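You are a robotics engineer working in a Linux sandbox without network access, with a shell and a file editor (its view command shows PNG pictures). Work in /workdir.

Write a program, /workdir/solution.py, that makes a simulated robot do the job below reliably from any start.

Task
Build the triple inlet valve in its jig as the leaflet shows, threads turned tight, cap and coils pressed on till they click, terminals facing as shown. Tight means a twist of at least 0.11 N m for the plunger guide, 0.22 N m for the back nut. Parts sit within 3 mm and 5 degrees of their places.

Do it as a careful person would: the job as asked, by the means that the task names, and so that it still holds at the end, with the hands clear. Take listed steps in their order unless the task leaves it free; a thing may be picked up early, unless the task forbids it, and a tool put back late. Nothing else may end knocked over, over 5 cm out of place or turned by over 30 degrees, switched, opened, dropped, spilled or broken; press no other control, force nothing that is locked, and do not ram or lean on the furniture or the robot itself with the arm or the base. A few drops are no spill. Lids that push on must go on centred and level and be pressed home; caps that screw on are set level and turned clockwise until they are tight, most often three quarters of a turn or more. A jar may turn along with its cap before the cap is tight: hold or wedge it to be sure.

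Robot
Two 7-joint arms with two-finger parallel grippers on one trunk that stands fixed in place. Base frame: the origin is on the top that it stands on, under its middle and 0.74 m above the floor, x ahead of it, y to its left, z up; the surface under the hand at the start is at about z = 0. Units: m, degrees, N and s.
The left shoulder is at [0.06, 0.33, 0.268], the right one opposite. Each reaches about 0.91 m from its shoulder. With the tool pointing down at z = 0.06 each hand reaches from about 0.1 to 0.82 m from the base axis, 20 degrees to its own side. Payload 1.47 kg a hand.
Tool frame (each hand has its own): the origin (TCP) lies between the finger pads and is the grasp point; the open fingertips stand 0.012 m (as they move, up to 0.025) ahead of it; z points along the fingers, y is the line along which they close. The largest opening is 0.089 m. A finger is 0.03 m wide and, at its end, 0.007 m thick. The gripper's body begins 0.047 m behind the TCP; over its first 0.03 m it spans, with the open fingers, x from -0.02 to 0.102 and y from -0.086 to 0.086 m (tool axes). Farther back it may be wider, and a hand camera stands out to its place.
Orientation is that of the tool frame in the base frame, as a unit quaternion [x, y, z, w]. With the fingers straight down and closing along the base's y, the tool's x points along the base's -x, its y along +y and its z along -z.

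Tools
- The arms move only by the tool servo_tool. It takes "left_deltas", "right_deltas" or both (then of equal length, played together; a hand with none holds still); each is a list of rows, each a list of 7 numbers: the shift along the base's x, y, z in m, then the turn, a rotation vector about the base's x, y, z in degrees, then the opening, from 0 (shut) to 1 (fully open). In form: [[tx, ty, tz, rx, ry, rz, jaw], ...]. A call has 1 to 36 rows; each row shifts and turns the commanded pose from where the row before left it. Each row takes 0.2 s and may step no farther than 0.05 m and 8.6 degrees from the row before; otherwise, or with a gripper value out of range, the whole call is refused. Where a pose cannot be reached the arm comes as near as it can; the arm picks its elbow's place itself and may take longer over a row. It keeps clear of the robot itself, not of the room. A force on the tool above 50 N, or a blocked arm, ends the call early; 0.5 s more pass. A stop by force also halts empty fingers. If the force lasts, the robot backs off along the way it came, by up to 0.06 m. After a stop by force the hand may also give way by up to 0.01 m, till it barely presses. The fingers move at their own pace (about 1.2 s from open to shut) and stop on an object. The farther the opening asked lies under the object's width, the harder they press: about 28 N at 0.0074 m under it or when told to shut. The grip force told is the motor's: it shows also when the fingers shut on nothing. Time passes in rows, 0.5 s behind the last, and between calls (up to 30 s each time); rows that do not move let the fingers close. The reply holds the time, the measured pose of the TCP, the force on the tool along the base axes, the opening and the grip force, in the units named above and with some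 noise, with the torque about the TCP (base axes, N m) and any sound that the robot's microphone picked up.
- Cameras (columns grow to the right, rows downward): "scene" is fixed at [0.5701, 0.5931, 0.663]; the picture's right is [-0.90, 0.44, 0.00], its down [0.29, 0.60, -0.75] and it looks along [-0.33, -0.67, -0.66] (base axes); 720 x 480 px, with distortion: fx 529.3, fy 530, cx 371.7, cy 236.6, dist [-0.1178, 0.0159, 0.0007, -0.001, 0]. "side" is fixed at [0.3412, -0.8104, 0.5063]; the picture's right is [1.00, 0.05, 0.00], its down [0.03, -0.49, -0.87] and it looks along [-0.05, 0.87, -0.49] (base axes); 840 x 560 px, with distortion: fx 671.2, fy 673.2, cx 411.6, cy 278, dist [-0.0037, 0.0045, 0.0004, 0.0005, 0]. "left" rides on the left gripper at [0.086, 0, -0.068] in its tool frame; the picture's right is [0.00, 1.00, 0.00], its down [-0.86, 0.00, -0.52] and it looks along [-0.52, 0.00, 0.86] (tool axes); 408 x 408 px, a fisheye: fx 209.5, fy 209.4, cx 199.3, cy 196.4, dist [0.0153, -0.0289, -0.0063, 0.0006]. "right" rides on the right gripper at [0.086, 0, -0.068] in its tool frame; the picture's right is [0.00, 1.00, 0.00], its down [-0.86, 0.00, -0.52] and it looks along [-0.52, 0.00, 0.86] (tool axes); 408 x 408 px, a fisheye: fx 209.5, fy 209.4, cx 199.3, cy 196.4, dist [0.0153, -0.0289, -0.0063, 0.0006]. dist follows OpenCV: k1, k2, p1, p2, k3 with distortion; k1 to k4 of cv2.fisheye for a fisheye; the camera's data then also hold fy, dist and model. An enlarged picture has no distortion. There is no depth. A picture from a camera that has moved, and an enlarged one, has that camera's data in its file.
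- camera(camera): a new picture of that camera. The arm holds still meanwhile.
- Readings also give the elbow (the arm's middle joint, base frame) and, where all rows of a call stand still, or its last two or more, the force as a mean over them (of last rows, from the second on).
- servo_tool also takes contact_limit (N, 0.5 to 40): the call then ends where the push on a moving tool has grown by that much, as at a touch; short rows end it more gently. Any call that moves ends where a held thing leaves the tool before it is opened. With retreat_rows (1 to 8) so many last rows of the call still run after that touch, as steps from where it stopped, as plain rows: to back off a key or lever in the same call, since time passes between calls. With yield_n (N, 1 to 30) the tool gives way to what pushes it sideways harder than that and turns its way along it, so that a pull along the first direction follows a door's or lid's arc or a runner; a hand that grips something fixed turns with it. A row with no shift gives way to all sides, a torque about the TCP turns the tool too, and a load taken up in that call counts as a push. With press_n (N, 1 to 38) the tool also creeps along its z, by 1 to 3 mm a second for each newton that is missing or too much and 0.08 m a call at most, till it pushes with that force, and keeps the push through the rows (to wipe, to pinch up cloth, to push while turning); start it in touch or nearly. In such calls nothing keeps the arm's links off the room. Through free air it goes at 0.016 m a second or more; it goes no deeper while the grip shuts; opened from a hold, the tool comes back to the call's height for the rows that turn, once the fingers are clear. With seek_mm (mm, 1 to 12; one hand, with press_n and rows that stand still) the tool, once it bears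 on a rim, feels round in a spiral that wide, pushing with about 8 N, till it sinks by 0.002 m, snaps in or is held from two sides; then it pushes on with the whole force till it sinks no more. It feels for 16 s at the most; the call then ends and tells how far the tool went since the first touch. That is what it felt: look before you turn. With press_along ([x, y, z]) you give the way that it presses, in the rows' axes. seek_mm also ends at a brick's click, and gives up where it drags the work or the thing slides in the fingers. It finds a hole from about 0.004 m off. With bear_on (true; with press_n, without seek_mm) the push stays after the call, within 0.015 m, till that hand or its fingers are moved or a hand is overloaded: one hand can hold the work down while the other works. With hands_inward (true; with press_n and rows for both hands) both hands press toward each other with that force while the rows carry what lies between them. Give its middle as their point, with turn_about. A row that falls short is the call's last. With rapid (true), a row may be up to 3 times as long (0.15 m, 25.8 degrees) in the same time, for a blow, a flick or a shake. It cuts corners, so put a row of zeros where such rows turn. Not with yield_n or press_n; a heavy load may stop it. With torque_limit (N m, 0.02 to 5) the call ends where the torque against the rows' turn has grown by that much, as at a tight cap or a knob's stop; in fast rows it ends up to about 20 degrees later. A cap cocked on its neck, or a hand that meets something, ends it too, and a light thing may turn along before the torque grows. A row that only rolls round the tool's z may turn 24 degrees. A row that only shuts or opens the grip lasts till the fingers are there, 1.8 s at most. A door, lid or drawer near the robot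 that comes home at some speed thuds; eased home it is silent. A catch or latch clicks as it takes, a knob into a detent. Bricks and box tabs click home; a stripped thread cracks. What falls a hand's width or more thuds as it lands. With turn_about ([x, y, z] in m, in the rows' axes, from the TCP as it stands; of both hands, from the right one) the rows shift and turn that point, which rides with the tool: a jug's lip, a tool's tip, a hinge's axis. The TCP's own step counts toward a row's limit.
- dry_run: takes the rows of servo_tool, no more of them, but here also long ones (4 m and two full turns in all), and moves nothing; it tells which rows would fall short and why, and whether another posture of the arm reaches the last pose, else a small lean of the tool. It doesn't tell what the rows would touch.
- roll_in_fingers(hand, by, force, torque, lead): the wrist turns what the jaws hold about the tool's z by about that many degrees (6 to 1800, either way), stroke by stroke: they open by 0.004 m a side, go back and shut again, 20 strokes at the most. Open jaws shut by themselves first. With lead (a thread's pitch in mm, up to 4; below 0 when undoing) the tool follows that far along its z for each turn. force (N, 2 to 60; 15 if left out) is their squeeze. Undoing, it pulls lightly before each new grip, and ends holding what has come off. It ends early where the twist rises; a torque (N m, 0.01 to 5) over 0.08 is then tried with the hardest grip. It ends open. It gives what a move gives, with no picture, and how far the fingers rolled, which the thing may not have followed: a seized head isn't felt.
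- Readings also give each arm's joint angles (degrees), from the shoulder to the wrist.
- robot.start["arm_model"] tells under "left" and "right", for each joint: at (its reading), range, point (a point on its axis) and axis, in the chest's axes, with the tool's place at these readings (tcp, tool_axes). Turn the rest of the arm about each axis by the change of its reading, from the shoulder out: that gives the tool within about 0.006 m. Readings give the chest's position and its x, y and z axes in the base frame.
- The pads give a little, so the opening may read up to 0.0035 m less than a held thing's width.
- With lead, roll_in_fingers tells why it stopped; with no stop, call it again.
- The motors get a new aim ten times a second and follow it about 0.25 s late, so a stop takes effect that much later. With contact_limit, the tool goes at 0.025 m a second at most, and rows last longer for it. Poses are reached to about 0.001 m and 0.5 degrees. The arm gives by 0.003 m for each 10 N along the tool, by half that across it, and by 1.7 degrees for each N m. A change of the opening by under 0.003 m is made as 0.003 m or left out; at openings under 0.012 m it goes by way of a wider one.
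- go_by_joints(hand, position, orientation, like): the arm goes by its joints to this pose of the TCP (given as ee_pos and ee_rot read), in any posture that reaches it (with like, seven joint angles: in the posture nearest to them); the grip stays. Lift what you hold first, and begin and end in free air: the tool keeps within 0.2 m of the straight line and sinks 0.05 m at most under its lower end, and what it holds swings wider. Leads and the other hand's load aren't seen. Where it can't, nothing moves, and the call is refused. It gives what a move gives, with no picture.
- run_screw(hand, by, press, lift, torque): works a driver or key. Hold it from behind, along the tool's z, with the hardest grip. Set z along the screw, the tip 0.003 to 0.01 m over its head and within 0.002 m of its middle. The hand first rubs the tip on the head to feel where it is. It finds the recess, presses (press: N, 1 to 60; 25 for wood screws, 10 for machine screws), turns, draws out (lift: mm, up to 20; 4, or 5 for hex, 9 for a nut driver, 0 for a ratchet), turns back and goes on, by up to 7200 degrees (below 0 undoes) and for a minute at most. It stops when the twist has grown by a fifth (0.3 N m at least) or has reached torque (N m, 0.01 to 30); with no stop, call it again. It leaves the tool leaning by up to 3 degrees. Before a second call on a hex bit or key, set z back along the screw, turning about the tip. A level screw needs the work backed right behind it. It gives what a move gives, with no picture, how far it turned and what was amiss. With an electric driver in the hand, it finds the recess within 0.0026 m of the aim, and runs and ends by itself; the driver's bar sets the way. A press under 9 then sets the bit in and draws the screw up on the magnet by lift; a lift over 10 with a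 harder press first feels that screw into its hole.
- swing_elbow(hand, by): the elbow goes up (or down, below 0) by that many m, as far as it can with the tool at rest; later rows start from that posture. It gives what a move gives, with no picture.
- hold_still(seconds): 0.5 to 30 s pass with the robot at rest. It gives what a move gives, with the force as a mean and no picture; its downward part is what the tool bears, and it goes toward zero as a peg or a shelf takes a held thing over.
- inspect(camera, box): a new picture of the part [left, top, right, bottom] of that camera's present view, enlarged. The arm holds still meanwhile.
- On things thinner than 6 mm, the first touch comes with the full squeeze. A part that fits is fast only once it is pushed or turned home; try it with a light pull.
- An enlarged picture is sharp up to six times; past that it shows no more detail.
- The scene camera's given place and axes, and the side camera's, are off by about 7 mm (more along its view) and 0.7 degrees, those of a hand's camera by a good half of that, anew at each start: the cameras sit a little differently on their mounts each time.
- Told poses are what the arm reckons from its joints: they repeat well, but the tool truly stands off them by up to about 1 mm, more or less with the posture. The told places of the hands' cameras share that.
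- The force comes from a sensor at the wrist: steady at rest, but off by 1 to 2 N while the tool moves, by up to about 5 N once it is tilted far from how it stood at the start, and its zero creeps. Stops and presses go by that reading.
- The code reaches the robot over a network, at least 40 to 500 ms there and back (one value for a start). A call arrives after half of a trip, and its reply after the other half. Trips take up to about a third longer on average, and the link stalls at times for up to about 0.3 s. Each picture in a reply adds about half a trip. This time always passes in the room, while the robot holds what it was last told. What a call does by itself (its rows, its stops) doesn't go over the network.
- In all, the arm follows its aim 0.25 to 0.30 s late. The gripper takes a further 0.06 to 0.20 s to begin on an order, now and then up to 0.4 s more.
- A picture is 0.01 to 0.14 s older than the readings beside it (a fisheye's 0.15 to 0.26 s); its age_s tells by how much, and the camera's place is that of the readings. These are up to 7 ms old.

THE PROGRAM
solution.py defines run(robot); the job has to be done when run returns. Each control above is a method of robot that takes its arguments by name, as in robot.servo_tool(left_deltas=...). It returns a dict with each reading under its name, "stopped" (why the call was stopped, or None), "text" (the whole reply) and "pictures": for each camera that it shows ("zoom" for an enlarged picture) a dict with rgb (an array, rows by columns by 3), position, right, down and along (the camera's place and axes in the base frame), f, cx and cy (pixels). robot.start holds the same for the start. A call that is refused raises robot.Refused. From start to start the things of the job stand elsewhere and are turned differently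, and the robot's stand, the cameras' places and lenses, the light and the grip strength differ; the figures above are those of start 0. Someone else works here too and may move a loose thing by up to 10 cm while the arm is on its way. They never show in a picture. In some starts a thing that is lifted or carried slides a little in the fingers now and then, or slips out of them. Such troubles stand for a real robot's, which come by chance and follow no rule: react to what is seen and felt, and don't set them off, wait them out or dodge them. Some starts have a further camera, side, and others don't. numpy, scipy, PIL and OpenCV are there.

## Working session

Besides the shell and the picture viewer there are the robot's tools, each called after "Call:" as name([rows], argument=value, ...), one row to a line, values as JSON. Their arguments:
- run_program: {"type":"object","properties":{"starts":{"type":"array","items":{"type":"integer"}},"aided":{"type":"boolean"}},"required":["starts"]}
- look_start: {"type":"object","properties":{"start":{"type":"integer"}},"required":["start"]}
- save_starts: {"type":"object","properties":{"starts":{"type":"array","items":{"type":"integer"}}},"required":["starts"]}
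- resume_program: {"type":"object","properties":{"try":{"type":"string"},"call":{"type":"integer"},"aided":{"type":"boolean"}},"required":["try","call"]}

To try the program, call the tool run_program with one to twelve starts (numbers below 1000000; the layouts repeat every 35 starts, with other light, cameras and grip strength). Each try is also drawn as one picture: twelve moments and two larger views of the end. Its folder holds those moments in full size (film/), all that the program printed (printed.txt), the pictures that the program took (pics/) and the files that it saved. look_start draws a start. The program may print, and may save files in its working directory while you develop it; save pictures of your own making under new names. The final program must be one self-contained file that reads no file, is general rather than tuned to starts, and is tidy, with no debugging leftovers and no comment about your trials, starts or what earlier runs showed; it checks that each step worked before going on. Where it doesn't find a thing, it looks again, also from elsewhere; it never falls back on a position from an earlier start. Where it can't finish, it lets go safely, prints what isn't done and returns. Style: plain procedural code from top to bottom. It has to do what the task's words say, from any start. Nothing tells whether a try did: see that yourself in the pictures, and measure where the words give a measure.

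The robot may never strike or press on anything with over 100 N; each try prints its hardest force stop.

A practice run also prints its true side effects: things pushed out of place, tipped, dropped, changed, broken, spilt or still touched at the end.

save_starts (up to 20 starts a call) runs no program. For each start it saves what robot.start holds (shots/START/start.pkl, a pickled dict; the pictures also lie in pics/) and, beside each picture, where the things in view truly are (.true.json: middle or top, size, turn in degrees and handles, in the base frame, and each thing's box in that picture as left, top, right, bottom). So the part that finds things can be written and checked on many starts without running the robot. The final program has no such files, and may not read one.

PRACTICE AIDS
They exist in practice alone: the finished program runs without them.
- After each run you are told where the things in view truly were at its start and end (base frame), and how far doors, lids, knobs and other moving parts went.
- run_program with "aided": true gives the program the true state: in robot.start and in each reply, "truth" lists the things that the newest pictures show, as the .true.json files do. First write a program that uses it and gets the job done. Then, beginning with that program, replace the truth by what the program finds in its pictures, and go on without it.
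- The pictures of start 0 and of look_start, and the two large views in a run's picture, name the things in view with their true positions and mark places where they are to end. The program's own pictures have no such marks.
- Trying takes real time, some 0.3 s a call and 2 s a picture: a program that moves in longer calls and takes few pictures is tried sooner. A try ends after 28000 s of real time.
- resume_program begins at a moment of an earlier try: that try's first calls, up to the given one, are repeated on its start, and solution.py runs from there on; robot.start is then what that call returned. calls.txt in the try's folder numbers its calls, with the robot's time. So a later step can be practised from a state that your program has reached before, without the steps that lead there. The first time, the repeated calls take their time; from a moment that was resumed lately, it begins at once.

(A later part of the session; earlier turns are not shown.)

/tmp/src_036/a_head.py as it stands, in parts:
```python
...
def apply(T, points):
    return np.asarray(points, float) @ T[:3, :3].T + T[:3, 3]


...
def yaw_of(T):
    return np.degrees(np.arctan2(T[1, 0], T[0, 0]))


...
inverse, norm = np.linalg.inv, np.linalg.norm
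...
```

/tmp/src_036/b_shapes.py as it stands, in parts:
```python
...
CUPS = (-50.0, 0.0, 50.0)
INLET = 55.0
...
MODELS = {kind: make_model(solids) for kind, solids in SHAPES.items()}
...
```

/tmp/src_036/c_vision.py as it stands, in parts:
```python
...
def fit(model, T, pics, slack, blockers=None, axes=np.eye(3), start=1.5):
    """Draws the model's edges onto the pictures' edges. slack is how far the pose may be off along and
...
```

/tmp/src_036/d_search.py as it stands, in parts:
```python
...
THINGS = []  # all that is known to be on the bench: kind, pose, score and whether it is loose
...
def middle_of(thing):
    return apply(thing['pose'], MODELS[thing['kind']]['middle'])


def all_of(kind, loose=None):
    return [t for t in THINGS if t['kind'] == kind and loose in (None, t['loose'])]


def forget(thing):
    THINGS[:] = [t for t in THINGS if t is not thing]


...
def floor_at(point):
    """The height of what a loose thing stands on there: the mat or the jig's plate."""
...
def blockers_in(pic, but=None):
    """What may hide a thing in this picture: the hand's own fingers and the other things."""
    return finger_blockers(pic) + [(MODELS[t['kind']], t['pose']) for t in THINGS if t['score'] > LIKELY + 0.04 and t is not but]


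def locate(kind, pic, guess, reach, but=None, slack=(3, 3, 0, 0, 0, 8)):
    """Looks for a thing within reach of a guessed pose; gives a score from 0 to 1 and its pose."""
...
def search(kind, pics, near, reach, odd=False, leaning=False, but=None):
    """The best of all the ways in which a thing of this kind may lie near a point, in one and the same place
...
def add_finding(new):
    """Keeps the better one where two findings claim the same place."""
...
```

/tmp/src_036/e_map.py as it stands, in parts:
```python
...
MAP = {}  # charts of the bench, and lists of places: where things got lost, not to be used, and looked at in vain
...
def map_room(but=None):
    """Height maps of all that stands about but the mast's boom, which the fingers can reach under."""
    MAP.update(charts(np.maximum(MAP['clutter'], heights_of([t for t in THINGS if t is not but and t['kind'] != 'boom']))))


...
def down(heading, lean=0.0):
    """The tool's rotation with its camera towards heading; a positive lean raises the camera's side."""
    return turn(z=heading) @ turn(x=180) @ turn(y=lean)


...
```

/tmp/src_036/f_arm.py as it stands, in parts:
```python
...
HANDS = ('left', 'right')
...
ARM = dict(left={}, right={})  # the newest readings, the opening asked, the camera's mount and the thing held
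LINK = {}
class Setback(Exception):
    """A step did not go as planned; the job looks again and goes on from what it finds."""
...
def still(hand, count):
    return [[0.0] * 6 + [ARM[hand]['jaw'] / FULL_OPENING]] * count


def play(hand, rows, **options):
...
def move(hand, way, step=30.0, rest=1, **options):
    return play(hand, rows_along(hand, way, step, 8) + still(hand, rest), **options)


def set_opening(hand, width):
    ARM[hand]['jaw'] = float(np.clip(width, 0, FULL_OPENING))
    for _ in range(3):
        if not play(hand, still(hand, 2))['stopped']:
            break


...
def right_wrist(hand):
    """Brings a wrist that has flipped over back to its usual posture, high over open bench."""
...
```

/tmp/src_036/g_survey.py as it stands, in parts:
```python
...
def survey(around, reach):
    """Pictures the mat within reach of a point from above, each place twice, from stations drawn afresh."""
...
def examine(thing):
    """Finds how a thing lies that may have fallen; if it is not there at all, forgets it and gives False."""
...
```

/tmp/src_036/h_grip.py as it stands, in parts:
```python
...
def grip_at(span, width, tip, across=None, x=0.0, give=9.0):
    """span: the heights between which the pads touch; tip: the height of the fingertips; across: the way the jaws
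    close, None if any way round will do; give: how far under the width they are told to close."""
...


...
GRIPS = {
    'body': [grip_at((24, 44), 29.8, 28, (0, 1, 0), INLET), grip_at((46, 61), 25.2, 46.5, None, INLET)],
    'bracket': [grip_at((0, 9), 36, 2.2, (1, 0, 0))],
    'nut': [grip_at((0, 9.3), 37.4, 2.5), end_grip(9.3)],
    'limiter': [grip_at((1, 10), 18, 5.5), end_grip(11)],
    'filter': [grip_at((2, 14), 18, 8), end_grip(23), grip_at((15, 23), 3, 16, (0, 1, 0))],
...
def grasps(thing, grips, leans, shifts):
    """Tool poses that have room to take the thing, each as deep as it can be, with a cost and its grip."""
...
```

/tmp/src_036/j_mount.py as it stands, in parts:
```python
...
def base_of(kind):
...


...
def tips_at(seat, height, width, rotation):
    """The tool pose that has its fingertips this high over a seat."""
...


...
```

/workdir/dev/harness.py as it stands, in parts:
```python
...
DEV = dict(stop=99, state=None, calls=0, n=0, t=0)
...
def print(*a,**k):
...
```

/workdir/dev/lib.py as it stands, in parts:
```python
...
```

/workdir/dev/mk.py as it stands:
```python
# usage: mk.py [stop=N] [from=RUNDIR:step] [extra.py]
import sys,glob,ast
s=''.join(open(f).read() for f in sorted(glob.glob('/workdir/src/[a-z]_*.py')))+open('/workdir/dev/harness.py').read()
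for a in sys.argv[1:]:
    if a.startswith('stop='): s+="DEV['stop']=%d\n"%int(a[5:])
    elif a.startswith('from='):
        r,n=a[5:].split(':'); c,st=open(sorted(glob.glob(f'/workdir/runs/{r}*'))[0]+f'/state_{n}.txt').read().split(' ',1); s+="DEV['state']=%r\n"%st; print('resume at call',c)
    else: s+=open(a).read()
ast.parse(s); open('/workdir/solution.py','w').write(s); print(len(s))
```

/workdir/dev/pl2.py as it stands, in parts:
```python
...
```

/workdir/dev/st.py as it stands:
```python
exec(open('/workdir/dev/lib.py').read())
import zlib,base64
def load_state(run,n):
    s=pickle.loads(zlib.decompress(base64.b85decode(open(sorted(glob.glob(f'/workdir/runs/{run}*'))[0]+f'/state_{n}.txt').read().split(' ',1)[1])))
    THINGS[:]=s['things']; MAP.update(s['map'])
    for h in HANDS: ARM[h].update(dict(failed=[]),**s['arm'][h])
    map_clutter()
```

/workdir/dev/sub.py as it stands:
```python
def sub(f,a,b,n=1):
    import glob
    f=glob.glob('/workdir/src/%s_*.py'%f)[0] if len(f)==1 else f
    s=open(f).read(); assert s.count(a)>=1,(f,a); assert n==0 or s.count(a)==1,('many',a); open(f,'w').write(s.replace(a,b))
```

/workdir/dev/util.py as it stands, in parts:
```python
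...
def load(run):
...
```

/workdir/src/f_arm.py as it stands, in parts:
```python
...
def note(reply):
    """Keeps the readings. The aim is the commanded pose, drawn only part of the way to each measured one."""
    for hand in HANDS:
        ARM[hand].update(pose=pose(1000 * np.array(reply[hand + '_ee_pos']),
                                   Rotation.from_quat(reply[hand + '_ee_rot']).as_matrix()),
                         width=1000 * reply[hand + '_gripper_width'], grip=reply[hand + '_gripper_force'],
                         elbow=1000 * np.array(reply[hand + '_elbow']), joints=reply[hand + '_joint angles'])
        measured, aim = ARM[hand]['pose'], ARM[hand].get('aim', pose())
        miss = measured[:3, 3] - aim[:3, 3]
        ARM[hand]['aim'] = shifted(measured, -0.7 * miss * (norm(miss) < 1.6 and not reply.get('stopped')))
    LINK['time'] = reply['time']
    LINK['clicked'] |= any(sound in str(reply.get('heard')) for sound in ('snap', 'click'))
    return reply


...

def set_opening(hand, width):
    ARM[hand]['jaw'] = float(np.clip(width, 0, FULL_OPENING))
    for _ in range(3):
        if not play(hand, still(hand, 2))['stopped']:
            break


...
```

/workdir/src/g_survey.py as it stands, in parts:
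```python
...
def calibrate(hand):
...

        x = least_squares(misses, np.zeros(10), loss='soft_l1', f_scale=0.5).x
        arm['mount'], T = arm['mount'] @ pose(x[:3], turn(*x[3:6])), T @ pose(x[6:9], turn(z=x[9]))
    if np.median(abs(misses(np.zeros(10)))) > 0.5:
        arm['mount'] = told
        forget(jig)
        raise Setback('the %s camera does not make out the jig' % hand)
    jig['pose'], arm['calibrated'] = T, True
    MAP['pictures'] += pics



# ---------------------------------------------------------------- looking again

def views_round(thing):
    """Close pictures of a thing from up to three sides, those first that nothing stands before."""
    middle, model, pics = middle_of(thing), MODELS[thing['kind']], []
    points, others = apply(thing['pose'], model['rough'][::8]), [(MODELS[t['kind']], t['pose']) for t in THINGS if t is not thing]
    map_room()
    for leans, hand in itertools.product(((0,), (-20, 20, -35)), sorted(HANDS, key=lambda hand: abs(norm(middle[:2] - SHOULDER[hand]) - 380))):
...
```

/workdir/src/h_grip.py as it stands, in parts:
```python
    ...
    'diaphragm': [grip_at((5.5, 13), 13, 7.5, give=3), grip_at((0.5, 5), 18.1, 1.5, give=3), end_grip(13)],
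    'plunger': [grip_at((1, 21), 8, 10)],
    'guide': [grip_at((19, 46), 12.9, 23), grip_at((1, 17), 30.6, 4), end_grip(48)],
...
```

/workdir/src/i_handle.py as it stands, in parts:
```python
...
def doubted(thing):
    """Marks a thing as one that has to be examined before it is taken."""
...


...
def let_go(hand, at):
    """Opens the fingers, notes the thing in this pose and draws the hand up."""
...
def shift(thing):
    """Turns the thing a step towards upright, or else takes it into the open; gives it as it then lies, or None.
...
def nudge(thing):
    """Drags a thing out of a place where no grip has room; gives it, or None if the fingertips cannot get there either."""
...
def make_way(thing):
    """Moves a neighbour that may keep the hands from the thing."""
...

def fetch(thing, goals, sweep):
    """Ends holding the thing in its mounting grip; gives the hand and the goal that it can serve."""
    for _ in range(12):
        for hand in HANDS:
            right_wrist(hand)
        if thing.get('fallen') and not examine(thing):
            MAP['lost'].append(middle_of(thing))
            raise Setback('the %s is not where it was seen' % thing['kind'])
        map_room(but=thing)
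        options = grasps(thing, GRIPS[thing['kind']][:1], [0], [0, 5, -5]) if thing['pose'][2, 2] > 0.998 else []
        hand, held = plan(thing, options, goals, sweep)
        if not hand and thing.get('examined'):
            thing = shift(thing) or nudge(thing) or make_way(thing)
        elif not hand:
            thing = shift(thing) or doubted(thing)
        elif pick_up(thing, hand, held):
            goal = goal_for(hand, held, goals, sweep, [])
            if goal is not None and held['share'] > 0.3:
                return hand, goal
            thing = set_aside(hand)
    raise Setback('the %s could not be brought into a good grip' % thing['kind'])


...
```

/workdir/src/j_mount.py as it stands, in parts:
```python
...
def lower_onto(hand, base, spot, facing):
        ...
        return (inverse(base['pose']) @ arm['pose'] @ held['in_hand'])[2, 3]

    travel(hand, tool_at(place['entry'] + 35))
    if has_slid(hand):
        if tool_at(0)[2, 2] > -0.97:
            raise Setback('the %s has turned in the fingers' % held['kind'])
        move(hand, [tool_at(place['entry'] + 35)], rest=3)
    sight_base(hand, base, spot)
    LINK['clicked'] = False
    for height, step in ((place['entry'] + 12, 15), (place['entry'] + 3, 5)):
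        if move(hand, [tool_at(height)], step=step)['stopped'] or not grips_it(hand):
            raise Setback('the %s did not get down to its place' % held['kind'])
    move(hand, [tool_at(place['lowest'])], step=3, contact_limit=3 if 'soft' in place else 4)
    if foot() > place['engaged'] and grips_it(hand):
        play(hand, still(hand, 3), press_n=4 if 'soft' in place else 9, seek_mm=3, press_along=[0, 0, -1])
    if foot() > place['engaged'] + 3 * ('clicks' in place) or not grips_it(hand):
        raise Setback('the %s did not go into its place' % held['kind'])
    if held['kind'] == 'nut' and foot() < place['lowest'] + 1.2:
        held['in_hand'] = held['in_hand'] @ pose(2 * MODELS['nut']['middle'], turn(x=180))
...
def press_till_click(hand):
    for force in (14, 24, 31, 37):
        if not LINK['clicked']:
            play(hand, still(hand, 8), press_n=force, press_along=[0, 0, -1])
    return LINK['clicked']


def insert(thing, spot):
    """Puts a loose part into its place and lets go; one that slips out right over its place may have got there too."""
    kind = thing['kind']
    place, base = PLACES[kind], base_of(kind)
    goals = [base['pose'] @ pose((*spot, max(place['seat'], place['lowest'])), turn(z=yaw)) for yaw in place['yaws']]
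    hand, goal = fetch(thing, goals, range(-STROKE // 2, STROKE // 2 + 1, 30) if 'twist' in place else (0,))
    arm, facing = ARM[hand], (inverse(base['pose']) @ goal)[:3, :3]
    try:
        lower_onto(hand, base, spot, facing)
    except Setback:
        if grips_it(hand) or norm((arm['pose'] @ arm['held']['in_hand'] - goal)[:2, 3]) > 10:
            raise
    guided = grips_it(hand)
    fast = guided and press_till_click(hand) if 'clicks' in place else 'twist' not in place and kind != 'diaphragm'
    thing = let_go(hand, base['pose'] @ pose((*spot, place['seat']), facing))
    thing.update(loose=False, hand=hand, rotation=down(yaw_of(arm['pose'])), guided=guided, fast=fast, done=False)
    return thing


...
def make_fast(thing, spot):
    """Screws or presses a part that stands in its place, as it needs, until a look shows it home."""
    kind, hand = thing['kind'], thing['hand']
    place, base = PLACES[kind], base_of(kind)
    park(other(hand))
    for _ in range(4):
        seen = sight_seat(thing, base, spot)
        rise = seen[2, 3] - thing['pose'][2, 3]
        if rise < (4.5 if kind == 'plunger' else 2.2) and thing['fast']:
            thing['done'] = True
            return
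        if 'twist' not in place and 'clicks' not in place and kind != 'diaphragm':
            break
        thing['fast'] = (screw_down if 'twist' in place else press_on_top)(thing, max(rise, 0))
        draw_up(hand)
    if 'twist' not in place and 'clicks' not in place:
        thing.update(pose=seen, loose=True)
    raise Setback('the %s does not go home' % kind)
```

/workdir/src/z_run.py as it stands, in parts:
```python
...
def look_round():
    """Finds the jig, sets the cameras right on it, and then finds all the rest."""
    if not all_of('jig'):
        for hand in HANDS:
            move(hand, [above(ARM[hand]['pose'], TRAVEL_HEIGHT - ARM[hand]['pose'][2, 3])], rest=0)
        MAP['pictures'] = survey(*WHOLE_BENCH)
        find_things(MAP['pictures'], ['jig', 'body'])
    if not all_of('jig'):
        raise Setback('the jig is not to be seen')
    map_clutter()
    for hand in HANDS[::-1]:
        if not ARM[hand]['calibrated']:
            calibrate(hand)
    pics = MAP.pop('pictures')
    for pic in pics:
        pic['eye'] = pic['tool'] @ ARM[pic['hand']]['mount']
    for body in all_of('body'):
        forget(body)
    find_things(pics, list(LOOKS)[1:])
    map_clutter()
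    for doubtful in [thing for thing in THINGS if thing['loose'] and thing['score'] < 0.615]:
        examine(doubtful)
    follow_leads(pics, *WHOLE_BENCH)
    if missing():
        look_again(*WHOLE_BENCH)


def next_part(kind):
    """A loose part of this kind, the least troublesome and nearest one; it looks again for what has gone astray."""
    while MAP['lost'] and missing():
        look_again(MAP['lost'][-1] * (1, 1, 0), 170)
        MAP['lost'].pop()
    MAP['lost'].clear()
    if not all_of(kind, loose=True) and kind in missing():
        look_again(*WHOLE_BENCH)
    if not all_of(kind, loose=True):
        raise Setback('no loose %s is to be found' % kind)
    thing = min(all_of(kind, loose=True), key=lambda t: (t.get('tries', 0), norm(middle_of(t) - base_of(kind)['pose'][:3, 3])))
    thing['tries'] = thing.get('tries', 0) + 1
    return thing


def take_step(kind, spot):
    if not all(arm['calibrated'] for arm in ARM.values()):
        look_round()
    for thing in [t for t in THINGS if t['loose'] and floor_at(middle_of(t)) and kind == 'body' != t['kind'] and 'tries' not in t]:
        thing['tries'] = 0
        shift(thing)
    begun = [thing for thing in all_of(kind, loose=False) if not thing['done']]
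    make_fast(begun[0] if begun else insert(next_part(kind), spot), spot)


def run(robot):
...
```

```bash
cd /workdir; python3 - <<'E'
import glob,re,collections,numpy as np
R=collections.defaultdict(list)
for f in sorted(glob.glob('runs/03[3-6]*/log.txt')):
    for l in open(f):
        m=re.match(r'SEAT (\w+) \w+ rise (-?[\d.]+)',l)
        if m: R[m[1]].append((float(m[2]),f.split('/')[1]))
for k,v in R.items():
    a=np.array([x for x,_ in v]); print(k,len(a),np.percentile(a,[0,10,50,90,100]).round(1),[(x,r[2:]) for x,r in v if 1.7<x<(4 if k in('nut','guide') else 20)][:14])
E
grep SEAT runs/036_start24/log.txt | cut -c1-70 | tr '\n' ';'
```

```text
body 24 [-1.1 -0.1  0.2  0.4  0.7] []
bracket 24 [-0.5 -0.3  0.4  1.2  1.5] []
nut 48 [-1.1 -0.8  2.2  5.1  5.7] []
limiter 24 [-0.6 -0.5 -0.   0.9  1.4] []
filter 23 [-1.4 -1.1 -0.3  0.9  1.1] []
cap 23 [-0.8 -0.4 -0.1  0.6  0.8] []
diaphragm 138 [-1.  -0.6  0.1  0.7  1.4] []
plunger 67 [-2.  -1.3 -0.4  0.7  1.3] []
guide 135 [-0.3  0.2  2.3  4.9  6.5] [(3.8, '5_start13'), (2.0, '5_start7'), (3.9, '6_start24'), (2.3, '6_start24'), (2.3, '6_start24'), (2.3, '6_start24'), (2.3, '6_start24'), (2.3, '6_start24'), (2.2, '6_start24'), (3.9, '6_start26')]
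coil 87 [-1.6 -0.9  0.   2.8  3.1] [(3.1, '6_start24'), (2.9, '6_start24'), (2.7, '6_start24'), (2.9, '6_start24'), (2.9, '6_start24'), (2.8, '6_start24'), (2.9, '6_start24'), (2.9, '6_start24'), (2.7, '6_start24'), (2.8, '6_start24'), (2.8, '6_start24'), (2.8, '6_start24'), (2.6, '6_start24'), (2.6, '6_start24')]
SEAT body left rise 0.3 score 0.59;SEAT bracket left rise 0.4/0deg score 0.75;SEAT nut right rise 5.7 score 0.69;SEAT nut right rise 0.1 score 0.73;SEAT limiter left rise -0.3 score 0.65;SEAT filter left rise -0.3 score 0.73;SEAT cap left rise -0.8 score 0.89;SEAT diaphragm left rise 0.1 score 0.79;SEAT diaphragm left rise -0.1 score 0.79;SEAT diaphragm right rise 1.0 score 0.79;SEAT diaphragm right rise 1.4 score 0.78;SEAT diaphragm right rise 0.6 score 0.78;SEAT diaphragm right rise 0.6 score 0.79;SEAT plunger left rise -1.0 score 0.65;SEAT plunger right rise -0.3 score 0.63;SEAT plunger left rise -0.2 score 0.67;SEAT guide left rise 3.9 score 0.70;SEAT guide left rise 0.2 score 0.70;SEAT guide right rise 6.5 score 0.72;SEAT guide right rise 2.3 score 0.72;SEAT guide right rise 2.3 score 0.72;SEAT guide right rise 2.3 score 0.71;SEAT guide right rise 2.3 score 0.72;SEAT guide right rise 2.3 score 0.72;SEAT guide right rise 2.2 score 0.72;SEAT guide left rise 5.3 score 0.75;SEAT guide left rise 1.3 score 0.75;SEAT coil right rise 3.1/0deg score 0.59;SEAT coil right rise 2.9/0deg score 0.60;SEAT coil right rise 2.7/0deg score 0.60;SEAT coil right rise 2.9/0deg score 0.61;SEAT coil right rise 2.9/0deg score 0.60;SEAT coil right rise 2.8/0deg score 0.60;SEAT coil right rise 2.9/0deg score 0.60;SEAT coil right rise 2.9/1deg score 0.60;SEAT coil right rise 2.7/1deg score 0.60;SEAT coil right rise 2.8/1deg score 0.59;SEAT coil right rise 2.8/1deg score 0.59;SEAT coil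 right rise 2.8/1deg score 0.60;SEAT coil right rise 2.6/0deg score 0.59;SEAT coil right rise 2.6/1deg score 0.60;SEAT coil right rise 2.6/1deg score 0.60;SEAT coil right rise 2.9/0deg score 0.59;SEAT coil right rise 2.8/1deg score 0.60;SEAT coil right rise 2.8/1deg score 0.61;SEAT coil right rise 2.2/1deg score 0.60;SEAT coil right rise 2.7/0deg score 0.60;SEAT coil right rise 2.7/0deg score 0.60;SEAT coil right rise 2.7/1deg score 0.59;SEAT coil right rise 2.9/1deg score 0.59;SEAT coil right rise 2.6/1deg score 0.58;SEAT coil right rise 2.8/1deg score 0.59;SEAT coil right rise 2.7/1deg score 0.60;SEAT coil right rise 2.7/1deg score 0.60;SEAT coil right rise 2.1/1deg score 0.59;SEAT coil right rise 0.8/0deg score 0.77;
```

```bash
cd /workdir; ls runs/036_start24 | grep -v '^cu_\|^state_\|^ex_'; grep -n '=== step\|SEAT guide\|LOWER coil\|LOWER guid' runs/036_start24/log.txt | sed -n 12,45p | cut -c1-90; tail -30 runs/036_start24/printed.txt | cut -c1-250
```

```text
calls.txt
film
film.png
fits.pkl
log.txt
map.png
pics
printed.txt
solution.py
survey.pkl
survey2.pkl
980:=== step 12 ('guide', (0, -50.0)) call 893 cpu 82
1071:LOWER guid left foot 39.3
1086:SEAT guide left rise 3.9 score 0.70
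1116:SEAT guide left rise 0.2 score 0.70
1117:=== step 13 ('guide', (0, 0.0)) call 1001 cpu 90
1212:LOWER guid right foot 39.0
1227:SEAT guide right rise 6.5 score 0.72
1257:SEAT guide right rise 2.3 score 0.72
1275:SEAT guide right rise 2.3 score 0.72
1293:SEAT guide right rise 2.3 score 0.71
1314:SEAT guide right rise 2.3 score 0.72
1332:SEAT guide right rise 2.3 score 0.72
1350:SEAT guide right rise 2.2 score 0.72
1351:=== step 14 ('guide', (0, 50.0)) call 1168 cpu 102
1409:LOWER guid left foot 39.3
1424:SEAT guide left rise 5.3 score 0.75
1452:SEAT guide left rise 1.3 score 0.75
1453:=== step 15 ('coil', (0, -50.0)) call 1246 cpu 104
1481:LOWER coil right foot 54.9
1863:=== step 16 ('coil', (0, 0.0)) call 1485 cpu 113
2006:=== step 17 ('coil', (0, 50.0)) call 1562 cpu 116
2032:LOWER coil right foot 55.0
The valve is built.
```

```bash
cd /workdir; sed -n '1478,1530p' runs/036_start24/log.txt | grep -v '   locate\|   fit' | cut -c1-170; echo; sed -n '2028,2060p' runs/036_start24/log.txt | grep -v '   locate\|   fit' | cut -c1-170; grep -h 'LOWER coil' runs/03[56]*/log.txt | awk '{print $NF}' | sort | uniq -c | tr '\n' ' '
```

```text
1268 t1996 servo r 3  [357.1 1.2 126.0] F 0 -1 0.6 w30.8 g28 j -2 45 -131  
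1269 t1998 servo r 13 conta=4 [357.3 1.1 123.6] F -0 -1 1.3 w30.8 g28 j -2 45 -131 stopped in row 3 (right hand): TOUCH 
1270 t2002 servo r 3 press=9 seek_=3 [356.3 0.8 96.9] F 0 -1 1.7 w30.8 g27 j -5 40 -129 the right tool went since the first touch: [-0.001, -0.0008, -0.0266] stopped in r
LOWER coil right foot 54.9
1271 t2004 servo r 8 press=14 [356.5 1.2 96.7] F -4 -5 12.8 w30.8 g28 j -5 40 -129  
1272 t2006 servo r 8 press=24 [356.4 1.2 96.6] F -7 -9 21.9 w30.8 g27 j -5 40 -129  
1273 t2008 servo r 8 press=31 [356.1 0.7 95.6] F -10 -12 30.8 w30.8 g27 j -5 40 -129 heard: snap HEARD 'snap'
1274 t2010 servo r 2  [356.1 0.8 96.6] F 0 -1 0.9 w36.8 g0 j -5 40 -129 heard: pop HEARD 'pop'
1275 t2012 servo r 4  [355.7 0.9 138.0] F 0 -1 0.9 w36.8 g0 j -2 47 -131  
1276 dry_run right every row is in reach
1277 t2013 servo r 1  [356.8 0.8 149.7] F 0 -1 0.6 w36.8 g0 j -0 49 -133  
1278 t2015 servo r 2  [356.8 0.8 149.7] F 0 -1 0.7 w70.0 g0 j -0 49 -133  
SEAT coil right rise 3.1/0deg score 0.59
1281 t2017 servo r 2  [356.8 0.8 149.6] F 0 -1 0.9 w17.2 g0 j -0 49 -133  
1282 t2018 servo r 2  [357.6 0.9 133.3] F 0 -1 0.7 w17.2 g0 j -2 47 -131  
1283 t2020 servo r 3  [357.7 1.0 120.1] F 1 -1 0.9 w17.2 g0 j -3 45 -131  
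1284 t2021 servo r 7 conta=3 [358.0 1.0 113.5] F 0 -1 1.9 w17.2 g0 j -3 44 -130 stopped in row 6 (right hand): TOUCH 
1285 t2023 servo r 4  [357.3 0.8 168.5] F 0 -1 0.9 w17.2 g0 j 0 52 -133  
1286 dry_run right every row is in reach
1287 t2024 servo r 2  [356.6 1.1 149.2] F 0 -1 1.1 w17.2 g0 j -1 49 -132  
1288 t2026 servo r 2  [356.4 0.7 149.4] F 0 -1 1.0 w70.0 g0 j -1 49 -132  
SEAT coil right rise 2.9/0deg score 0.60
1291 t2028 servo r 2  [356.5 0.7 149.3] F 0 -1 0.7 w17.6 g0 j -1 49 -132  
1292 t2030 servo r 2  [357.7 0.5 133.1] F 0 -1 1.0 w17.6 g0 j -1 47 -132  
1293 t2031 servo r 3  [357.0 0.4 120.2] F 0 -1 1.0 w17.6 g0 j -2 45 -131  
1294 t2032 servo r 7 conta=3 [357.1 0.5 113.5] F -0 -1 1.4 w17.6 g0 j -3 43 -130 stopped in row 6 (right hand): TOUCH 
1295 t2034 servo r 4  [357.3 1.0 168.4] F 0 -1 0.9 w17.6 g0 j 0 52 -133  
1296 dry_run right every row is in reach
1297 t2035 servo r 2  [356.7 0.2 149.5] F 0 -1 0.9 w17.6 g0 j -0 49 -132  
1298 t2037 servo r 2  [356.7 0.0 148.8] F 0 -1 1.0 w70.4 g0 j -0 49 -132  

1582 t2364 servo r 3  [354.6 99.1 135.9] F -0 -2 -0.2 w30.8 g23 j -15 52 64  
1583 t2365 servo r 3  [355.0 99.5 126.8] F -0 -1 0.1 w30.8 g23 j -16 52 66  
1584 t2368 servo r 13 conta=4 [355.0 100.2 98.2] F -0 -2 0.8 w30.8 g23 j -18 48 68 stopped in row 12 (right hand): TOUCH 
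LOWER coil right foot 55.0
1585 t2370 servo r 8 press=14 [355.2 100.6 98.0] F -2 -5 13.4 w30.8 g22 j -18 48 68  
1586 t2372 servo r 8 press=24 [355.4 101.0 96.7] F -5 -8 22.5 w30.8 g23 j -18 48 68 heard: snap HEARD 'snap'
1587 t2375 servo r 2  [355.2 100.5 96.6] F -0 -2 0.3 w37.2 g0 j -18 48 68  
1588 t2376 servo r 4  [353.8 98.9 139.1] F -0 -2 0.2 w37.2 g0 j -14 53 65  
1589 dry_run right every row is in reach
1590 t2377 servo r 1  [355.0 100.4 150.2] F 0 -1 0.5 w37.2 g0 j -13 55 64  
1591 t2379 servo r 2  [354.7 100.8 149.4] F -0 -1 0.3 w70.0 g0 j -13 55 64  
SEAT coil right rise 0.8/0deg score 0.77
1594 t2381 servo l 2  [258.2 528.1 329.6] F -0 1 -0.3 w70.4 g0 j -10 86 -33  
1595 t2382 servo r 2  [354.7 100.8 149.4] F 0 -1 0.1 w70.0 g0 j -13 55 64  
1596 dry_run right every row is in reach
1597 t2390 servo r 36  [391.0 -432.5 282.7] F 0 -1 0.7 w70.0 g0 j 0 73 -18  
1598 t2393 servo r 13  [258.4 -527.4 328.0] F 0 -1 0.2 w70.0 g0 j -9 86 -35  
PRINT c1598 The valve is built.
END t2393 cpu 117 mem 454
      1 51.4       1 51.6       2 51.9       1 52.0       2 52.2       2 52.3       5 52.4       1 52.5       2 52.6       2 52.7       1 52.8       1 52.9       3 53.0       1 53.1       1 53.2       2 53.3       1 53.4       3 53.7       2 53.8       2 53.9       1 54.0       2 54.5       1 54.7       1 54.8       2 54.9       1 55.0 
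```

```bash
cd /workdir; for r in runs/035_start1[2-4] runs/036_start19 runs/036_start21; do python3 - $r <<'E'
import sys,re
L=open(sys.argv[1]+'/log.txt').read().split('\n')
for i,l in enumerate(L):
    if l.startswith('LOWER coil'):
        prev=[x for x in L[i-4:i] if 'servo' in x][-1]; nxt=[x for x in L[i+1:i+6] if 'press' in x]
        z=lambda x: float(re.search(r'\[\S+ \S+ (\S+)\]',x)[1])
        f=float(l.split()[-1])
        print(l, ['%.1f%s'%(f+z(x)-z(prev),'*' if 'HEARD' in x else '') for x in nxt], 'HEARD' in prev)
E
done
```

```text
LOWER coil right foot 51.9 ['51.9', '50.8*'] False
LOWER coil right foot 51.9 ['51.8', '50.4*'] False
LOWER coil right foot 52.4 ['52.1', '51.0*'] False
LOWER coil right foot 52.3 ['51.8', '50.6*'] False
LOWER coil right foot 52.9 ['52.6', '51.4*'] False
LOWER coil right foot 52.8 ['52.5', '51.6*'] False
LOWER coil left foot 52.0 ['51.8', '51.7', '48.8*'] False
LOWER coil right foot 53.1 ['53.1', '52.1*'] False
LOWER coil right foot 51.6 ['50.8', '50.0*'] False
LOWER coil right foot 52.4 ['52.3', '51.3*'] False
LOWER coil right foot 52.4 ['52.4', '52.2', '47.4*'] False
LOWER coil right foot 54.0 ['53.8', '53.7', '48.9*'] False
LOWER coil right foot 52.6 ['52.4', '52.2', '51.3*'] False
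LOWER coil left foot 53.3 ['53.1', '52.3*'] False
LOWER coil right foot 53.7 ['53.2', '52.2*'] False
```

```bash
cd /workdir; grep -ho "HEARD .*" runs/0[23]*/log.txt | sort | uniq -c | sort -rn; grep -n "HEARD.*pop" runs/*/log.txt | cut -c1-200; grep -n "HEARD" runs/036_start24/log.txt | cut -c1-200; cat runs/036_start24/printed.txt | head; ls runs/036_start24/film
```

```text
    128 HEARD 'snap'
      6 HEARD 'thud'
      1 HEARD 'pop'
runs/036_start24/log.txt:1485:1274 t2010 servo r 2  [356.1 0.8 96.6] F 0 -1 0.9 w36.8 g0 j -5 40 -129 heard: pop HEARD 'pop'
441:464 t710 servo l 3 press=9 seek_=3 [409.9 50.6 95.6] F 1 0 0.9 w30.8 g28 j 13 41 -5 the left tool went since the first touch: [0.0003, -0.0002, -0.0009] heard: snap stopped in row 3 (left hand): i
1484:1273 t2008 servo r 8 press=31 [356.1 0.7 95.6] F -10 -12 30.8 w30.8 g27 j -5 40 -129 heard: snap HEARD 'snap'
1485:1274 t2010 servo r 2  [356.1 0.8 96.6] F 0 -1 0.9 w36.8 g0 j -5 40 -129 heard: pop HEARD 'pop'
2034:1586 t2372 servo r 8 press=24 [355.4 101.0 96.7] F -5 -8 22.5 w30.8 g23 j -18 48 68 heard: snap HEARD 'snap'
The valve is built.
00_0s.png
01_63s.png
02_124s.png
03_210s.png
04_349s.png
05_548s.png
06_838s.png
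07_1045s.png
08_1291s.png
09_1599s.png
10_1970s.png
11_2393s.png
```

```bash
cd /workdir; sed -n '1453,1486p' runs/036_start24/log.txt | cut -c1-260; cat dev/cu.py
```

```text
=== step 15 ('coil', (0, -50.0)) call 1246 cpu 104
1247 dry_run left every row is in reach
1248 t1970 servo l 31  [258.2 527.9 330.2] F -0 1 0.1 w70.4 g0 j -10 86 -33  
1249 dry_run right every row is in reach
1250 dry_run right every row is in reach
PLAN coil [ 311. -158.   13.] up 1.00 right w 31 [ 34. 298.  36.  12.   0.] gap 203 -> up 1.00 cpu 0.0
1251 t1972 servo r 2  [258.2 -528.1 329.9] F 0 -1 0.9 w39.2 g0 j -7 86 -37  
1252 dry_run right every row is in reach
1253 t1978 servo r 25  [304.9 -162.3 90.2] F 0 -1 0.7 w39.2 g0 j 17 39 -24  
1254 t1979 servo r 2  [304.9 -162.3 90.2] F 0 -1 0.7 w56.4 g0 j 17 39 -24  
   fit 1255 coil share 0.73 moved [ 0.01 -0.29  0.  ] [ 0.  -0.  -1.2] [ 306.  -162.4    0. ]
   locate coil 0.75
LOOK coil c1255 [ 310. -158.   13.] tilt 0 truth [ 310. -158.   13.] 0 
1256 t1981 servo r 2  [304.9 -162.4 90.2] F 0 -1 0.9 w45.2 g0 j 17 39 -24  
1257 dry_run right every row is in reach
1258 t1984 servo r 12 conta=5 [306.7 -162.6 35.2] F 0 -1 0.9 w45.2 g0 j 10 24 -20  
1259 t1986 servo r 2  [306.6 -162.6 35.2] F 0 -1 1.2 w30.8 g27 j 10 24 -20  
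   fit 1260 coil share 0.60 moved [-0.12 -0.08  0.  ] [-0.   0.  -0.2] [ 306.4 -162.9    0. ]
1261 t1988 servo r 4  [306.5 -162.3 90.1] F 1 -1 0.3 w30.8 g28 j 16 39 -24  
1262 dry_run right every row is in reach
1263 dry_run right every row is in reach
1264 t1994 servo r 23  [355.2 -0.2 158.3] F 0 -1 0.2 w30.8 g27 j 0 50 -132  
   fit 1265 coil share 0.68 moved [-0.1   0.03  0.25] [ 0. -1.  0.] [355.8   0.  123. ]
   fit 1266 body share 0.47 moved [-1.09  1.02  0.01] [-0.   0.  -0.1] [356.5  51.    6.8]
1267 t1995 servo r 3  [356.2 1.1 134.9] F 0 -1 0.3 w30.8 g28 j -2 47 -131  
1268 t1996 servo r 3  [357.1 1.2 126.0] F 0 -1 0.6 w30.8 g28 j -2 45 -131  
1269 t1998 servo r 13 conta=4 [357.3 1.1 123.6] F -0 -1 1.3 w30.8 g28 j -2 45 -131 stopped in row 3 (right hand): TOUCH 
1270 t2002 servo r 3 press=9 seek_=3 [356.3 0.8 96.9] F 0 -1 1.7 w30.8 g27 j -5 40 -129 the right tool went since the first touch: [-0.001, -0.0008, -0.0266] stopped in row 3 (right hand): it sank and bears again, or is held from two sides 
LOWER coil right foot 54.9
1271 t2004 servo r 8 press=14 [356.5 1.2 96.7] F -4 -5 12.8 w30.8 g28 j -5 40 -129  
1272 t2006 servo r 8 press=24 [356.4 1.2 96.6] F -7 -9 21.9 w30.8 g27 j -5 40 -129  
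1273 t2008 servo r 8 press=31 [356.1 0.7 95.6] F -10 -12 30.8 w30.8 g27 j -5 40 -129 heard: snap HEARD 'snap'
1274 t2010 servo r 2  [356.1 0.8 96.6] F 0 -1 0.9 w36.8 g0 j -5 40 -129 heard: pop HEARD 'pop'
1275 t2012 servo r 4  [355.7 0.9 138.0] F 0 -1 0.9 w36.8 g0 j -2 47 -131  
# cu.py RUN_start CALL... -> dev/a.png of close-ups
import sys,pickle,cv2,numpy as np,glob
d=glob.glob('/workdir/runs/'+sys.argv[1])[0]
ims=[cv2.resize((255*(pickle.load(open(f'{d}/cu_{int(c):04d}.pkl','rb'))['rgb']/255.)**0.8).astype(np.uint8),(420,420)) for c in sys.argv[2:]]
while len(ims)%3 and len(ims)>3: ims.append(ims[0]*0)
n=min(3,len(ims))
cv2.imwrite('/workdir/dev/a.png',np.vstack([np.hstack(ims[k:k+n]) for k in range(0,len(ims),n)])[...,::-1])
```

```bash
cd /workdir; ls runs/036_start24/cu_12[6-9]* runs/036_start24/cu_159*; python3 dev/cu.py 036_start24 1266 1279 1280 1290 1592 1593
```

```text
runs/036_start24/cu_1260.pkl
runs/036_start24/cu_1265.pkl
runs/036_start24/cu_1266.pkl
runs/036_start24/cu_1279.pkl
runs/036_start24/cu_1280.pkl
runs/036_start24/cu_1289.pkl
runs/036_start24/cu_1290.pkl
runs/036_start24/cu_1299.pkl
runs/036_start24/cu_1592.pkl
runs/036_start24/cu_1593.pkl
```

View /workdir/dev/a.png

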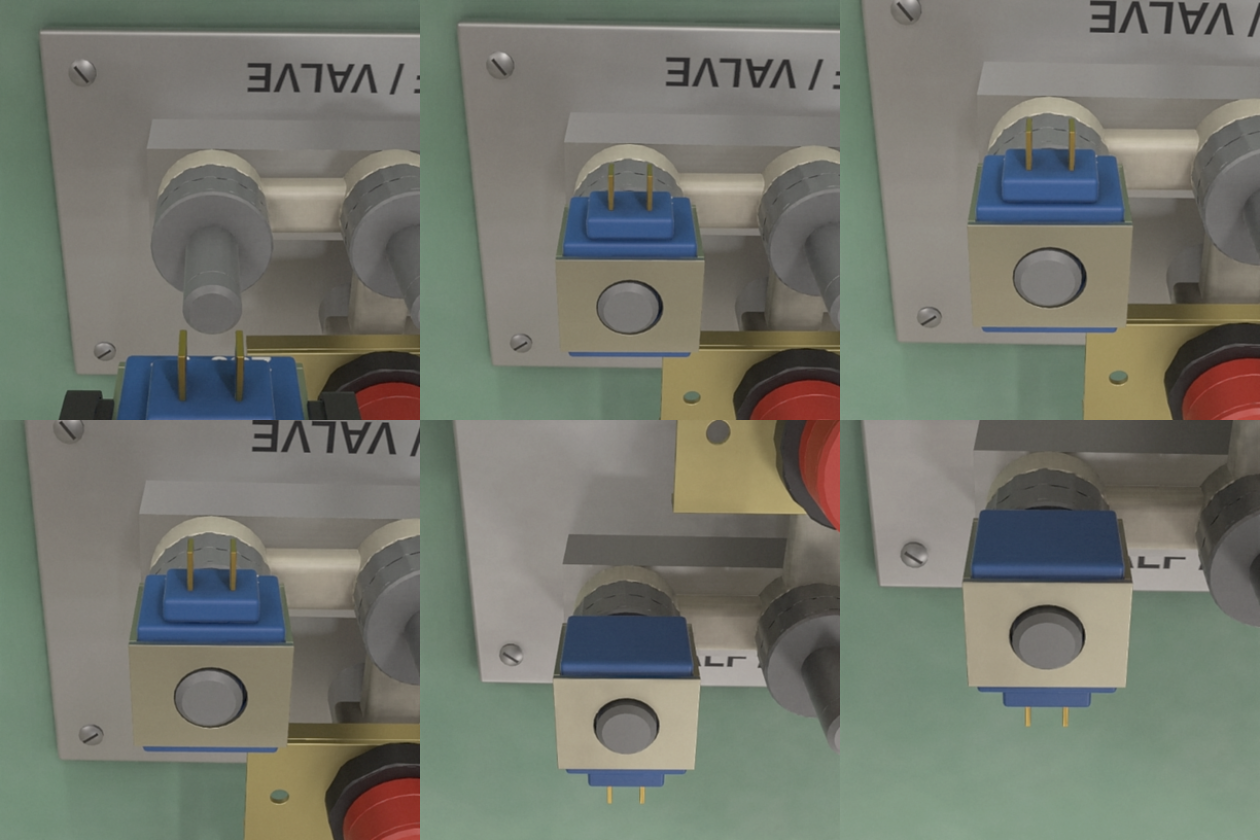

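```bash
cd /workdir; cat > /tmp/ed.py <<'E'
exec(open('/workdir/dev/sub.py').read())
sub('f',"""    LINK['clicked'] |= any(sound in str(reply.get('heard')) for sound in ('snap', 'click'))
""","""    heard = str(reply.get('heard'))
    LINK['clicked'] = (LINK['clicked'] or 'snap' in heard or 'click' in heard) and 'pop' not in heard
""")
sub('j',"""    fast = guided and press_till_click(hand) if 'clicks' in place else 'twist' not in place and kind != 'diaphragm'
    thing = let_go(hand, base['pose'] @ pose((*spot, place['seat']), facing))
    thing.update(loose=False, hand=hand, rotation=down(yaw_of(arm['pose'])), guided=guided, fast=fast, done=False)
""","""    if guided and 'clicks' in place:
        press_till_click(hand)
    thing = let_go(hand, base['pose'] @ pose((*spot, place['seat']), facing))
    fast = guided and LINK['clicked'] if 'clicks' in place else 'twist' not in place and kind != 'diaphragm'
    thing.update(loose=False, hand=hand, rotation=down(yaw_of(arm['pose'])), guided=guided, fastened=int(fast), done=False)
""")
sub('j',"""            play(hand, still(hand, 8), press_n=force, press_along=[0, 0, -1])
    return LINK['clicked']
""","""            play(hand, still(hand, 8), press_n=force, press_along=[0, 0, -1])
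""")
sub('j',"""    set_opening(hand, width)
    move(hand, [tips_at(thing['pose'], top + 20""","""    LINK['clicked'] = False
    set_opening(hand, width)
    move(hand, [tips_at(thing['pose'], top + 20""")
sub('j',"""    \"\"\"Screws or presses a part that stands in its place, as it needs, until a look shows it home.\"\"\"""",
"""    \"\"\"Screws or presses a part that stands in its place, as it needs, until a look shows it home.
    One that looks a little high is fastened a second time, and then counts as home.\"\"\"""")
sub('j',"""        if rise < (4.5 if kind == 'plunger' else 2.2) and thing['fast']:
""","""        if thing['fastened'] and rise < (4.5 if kind == 'plunger' else 3.6 if thing['fastened'] > 1 else 2.2):
""")
sub('j',"""        thing['fast'] = (screw_down if 'twist' in place else press_on_top)(thing, max(rise, 0))
""","""        thing['fastened'] += (screw_down if 'twist' in place else press_on_top)(thing, max(rise, 0))
""")
sub('h',"""    'plunger': [grip_at((1, 21), 8, 10)],""","""    'plunger': [grip_at((1, 21), 8, 10), grip_at((22, 29.6), 5, 22.5)],""")
sub('i',"""def fetch(thing, goals, sweep):
    \"\"\"Ends holding the thing in its mounting grip; gives the hand and the goal that it can serve.\"\"\"
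    for _ in range(12):
        for hand in HANDS:
            right_wrist(hand)
        if thing.get('fallen') and not examine(thing):
            MAP['lost'].append(middle_of(thing))
            raise Setback('the %s is not where it was seen' % thing['kind'])
        map_room(but=thing)
""","""def work_free(thing):
    \"\"\"Brings a thing a step nearer to standing upright in the open, if need be after a closer look; gives it as it then lies.\"\"\"
    return shift(thing) or (nudge(thing) or make_way(thing) if thing.get('examined') else doubted(thing))


def get_ready(thing):
    for hand in HANDS:
        right_wrist(hand)
    if thing.get('fallen') and not examine(thing):
        MAP['lost'].append(middle_of(thing))
        raise Setback('the %s is not where it was seen' % thing['kind'])


def fetch(thing, goals, sweep):
    \"\"\"Ends holding the thing in its mounting grip; gives the hand and the goal that it can serve.\"\"\"
    for _ in range(12):
        get_ready(thing)
        map_room(but=thing)
""")
sub('i',"""        if not hand and thing.get('examined'):
            thing = shift(thing) or nudge(thing) or make_way(thing)
        elif not hand:
            thing = shift(thing) or doubted(thing)
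""","""        if not hand:
            thing = work_free(thing)
""")
sub('z',"""    for thing in [t for t in THINGS if t['loose'] and floor_at(middle_of(t)) and kind == 'body' != t['kind'] and 'tries' not in t]:
        thing['tries'] = 0
        shift(thing)
    begun = [thing for thing in all_of(kind, loose=False) if not thing['done']]
""","""    begun = [thing for thing in all_of(kind, loose=False) if not thing['done']]
    if kind == 'body' and not begun and LINK['setbacks'] < 4:
        clear_jig()
""")
sub('z',"""def next_part(kind):""","""def least_tried(things, near):
    thing = min(things, key=lambda t: (t.get('tries', 0), norm(middle_of(t) - near)))
    thing['tries'] = thing.get('tries', 0) + 1
    return thing


def clear_jig():
    \"\"\"Takes the loose parts off the jig, where the body would meet or cover them.\"\"\"
    for _ in range(12):
        things = [t for t in THINGS if t['loose'] and t['kind'] != 'body' and floor_at(middle_of(t))]
        if things:
            thing = least_tried(things, apply(all_of('jig')[0]['pose'], (INLET, 0, 0)))
            get_ready(thing)
            work_free(thing)


def next_part(kind):""")
sub('z',"""    thing = min(all_of(kind, loose=True), key=lambda t: (t.get('tries', 0), norm(middle_of(t) - base_of(kind)['pose'][:3, 3])))
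    thing['tries'] = thing.get('tries', 0) + 1
    return thing
""","""    return least_tried(all_of(kind, loose=True), base_of(kind)['pose'][:3, 3])
""")
sub('z',"""        forget(body)
    find_things""","""        forget(body)
    look_into_holes([pic for pic in pics if len(pic['suits']) > 1])
    find_things""")
sub('g',"""    MAP['pictures'] += pics


""","""    MAP['pictures'] += pics


def look_into_holes(pics):
    \"\"\"A plunger that stands in one of the jig's holes shows no more than its spring, so it needs a look of its own.\"\"\"
    for y in CUPS:
        finds = [locate('plunger', pic, all_of('jig')[0]['pose'] @ pose((0, y, 6)), 2) for pic in pics]
        add_finding(dict(kind='plunger', score=np.mean([score for score, _ in finds]), loose=True,
                         pose=pose(np.median([T[:3, 3] for _, T in finds], 0))))

""")
E
python3 /tmp/ed.py; cat > dev/e9.py <<'E'

_ptc=press_till_click
def press_till_click(hand):
    h=ARM[hand]['held']
    if h and not DEV.get('skipped'+h['kind']): DEV['skipped'+h['kind']]=1; return print('PROBE unpressed',h['kind'])
    return _ptc(hand)
E
cat > dev/hole2.py <<'E'
exec(open('/workdir/dev/test_find.py').read().split("if __name__")[0])
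for run in sys.argv[1:]:
    D=pickle.load(open(f'/workdir/runs/{run}/survey.pkl','rb')); THINGS[:]=D['things']; MAP.clear(); MAP.update(D['map'])
    exec(open('/workdir/dev/st.py').read().split("import zlib,base64")[1].join(['import zlib,base64','']))
    pics=[p for p in D['pics'] if p['suits']==('large','small')]
    load_state(run,0); LINK.update(setbacks=0)
    t0=time.process_time(); look_into_holes(pics); print(run,time.process_time()-t0,[(middle_of(t).round(1),round(t['score'],2)) for t in all_of('plunger')])
    for th in all_of('plunger'):
        if floor_at(middle_of(th)):
            map_room(but=th)
            o=grasps(th, GRIPS['plunger'], (0, 15, -15, 30, -30, 38, -37, 45, 52, 60), range(-16, 17, 2))
            print(middle_of(th).round(1),len(o),[(round(c,1),g['width'],T[2,3].round(1),round(float(T[2,2]),2)) for c,T,g in sorted(o,key=lambda o:o[0])[:200:25]])
            print(' single',[round(locate('plunger',p,th['pose'],8,th)[0],2) for p in pics])
            for k in (0,4,9):
                sc,T=search('plunger',pics[k:k+3],middle_of(th),25,True,True,th)
                T2,share,_=fit(MODELS['plunger'],T,pics[k:k+3],(3,3,3,5,5,5),[blockers_in(p,th) for p in pics[k:k+3]],start=1)
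                print(' exam',round(sc,2),round(share,2),apply(T2,MODELS['plunger']['middle']).round(1),T2[2,2].round(2))
E
python3 dev/hole2.py 036_start23 036_start27
```

```text
036_start23 5.903575649 [(array([377.9, 209.6,  14.8]), np.float64(0.66)), (array([441.1, 422.6,  14.8]), np.float64(0.7)), (array([354.6,  48.5,  20.5]), np.float64(0.69))]
[354.6  48.5  20.5] 979 [(np.float64(2.6), 5, np.float64(55.5), -1.0), (np.float64(2.6), 5, np.float64(55.5), -1.0), (np.float64(2.9), 5, np.float64(55.5), -1.0), (np.float64(2.9), 5, np.float64(55.5), -1.0), (np.float64(2.9), 5, np.float64(55.5), -1.0), (np.float64(3.3), 5, np.float64(55.5), -1.0), (np.float64(3.3), 5, np.float64(55.5), -1.0), (np.float64(3.3), 5, np.float64(55.5), -1.0)]
 single [np.float64(0.72), np.float64(0.71), np.float64(0.7), np.float64(0.69), np.float64(0.62), np.float64(0.7), np.float64(0.62), np.float64(0.71), np.float64(0.67), np.float64(0.77), np.float64(0.65), np.float64(0.62), np.float64(0.74), np.float64(0.72), np.float64(0.72), np.float64(0.7), np.float64(0.71)]
 exam 0.72 0.53 [353.1  47.8  19.2] 0.99
 exam 0.68 0.58 [354.5  46.7  19.4] 0.99
 exam 0.69 0.59 [354.9  47.4  19.4] 1.0Traceback (most recent call last):
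  File "/workdir/dev/hole2.py", line 6, in <module>
    load_state(run,0); LINK.update(setbacks=0)
    ~~~~~~~~~~^^^^^^^
  File "<string>", line 3, in load_state
FileNotFoundError: [Errno 2] No such file or directory: '/workdir/runs/036_start27/state_0.txt'
```

```bash
cd /workdir; python3 dev/mk.py dev/e9.py; cp -r src /tmp/src_037
```

```text
104213
```

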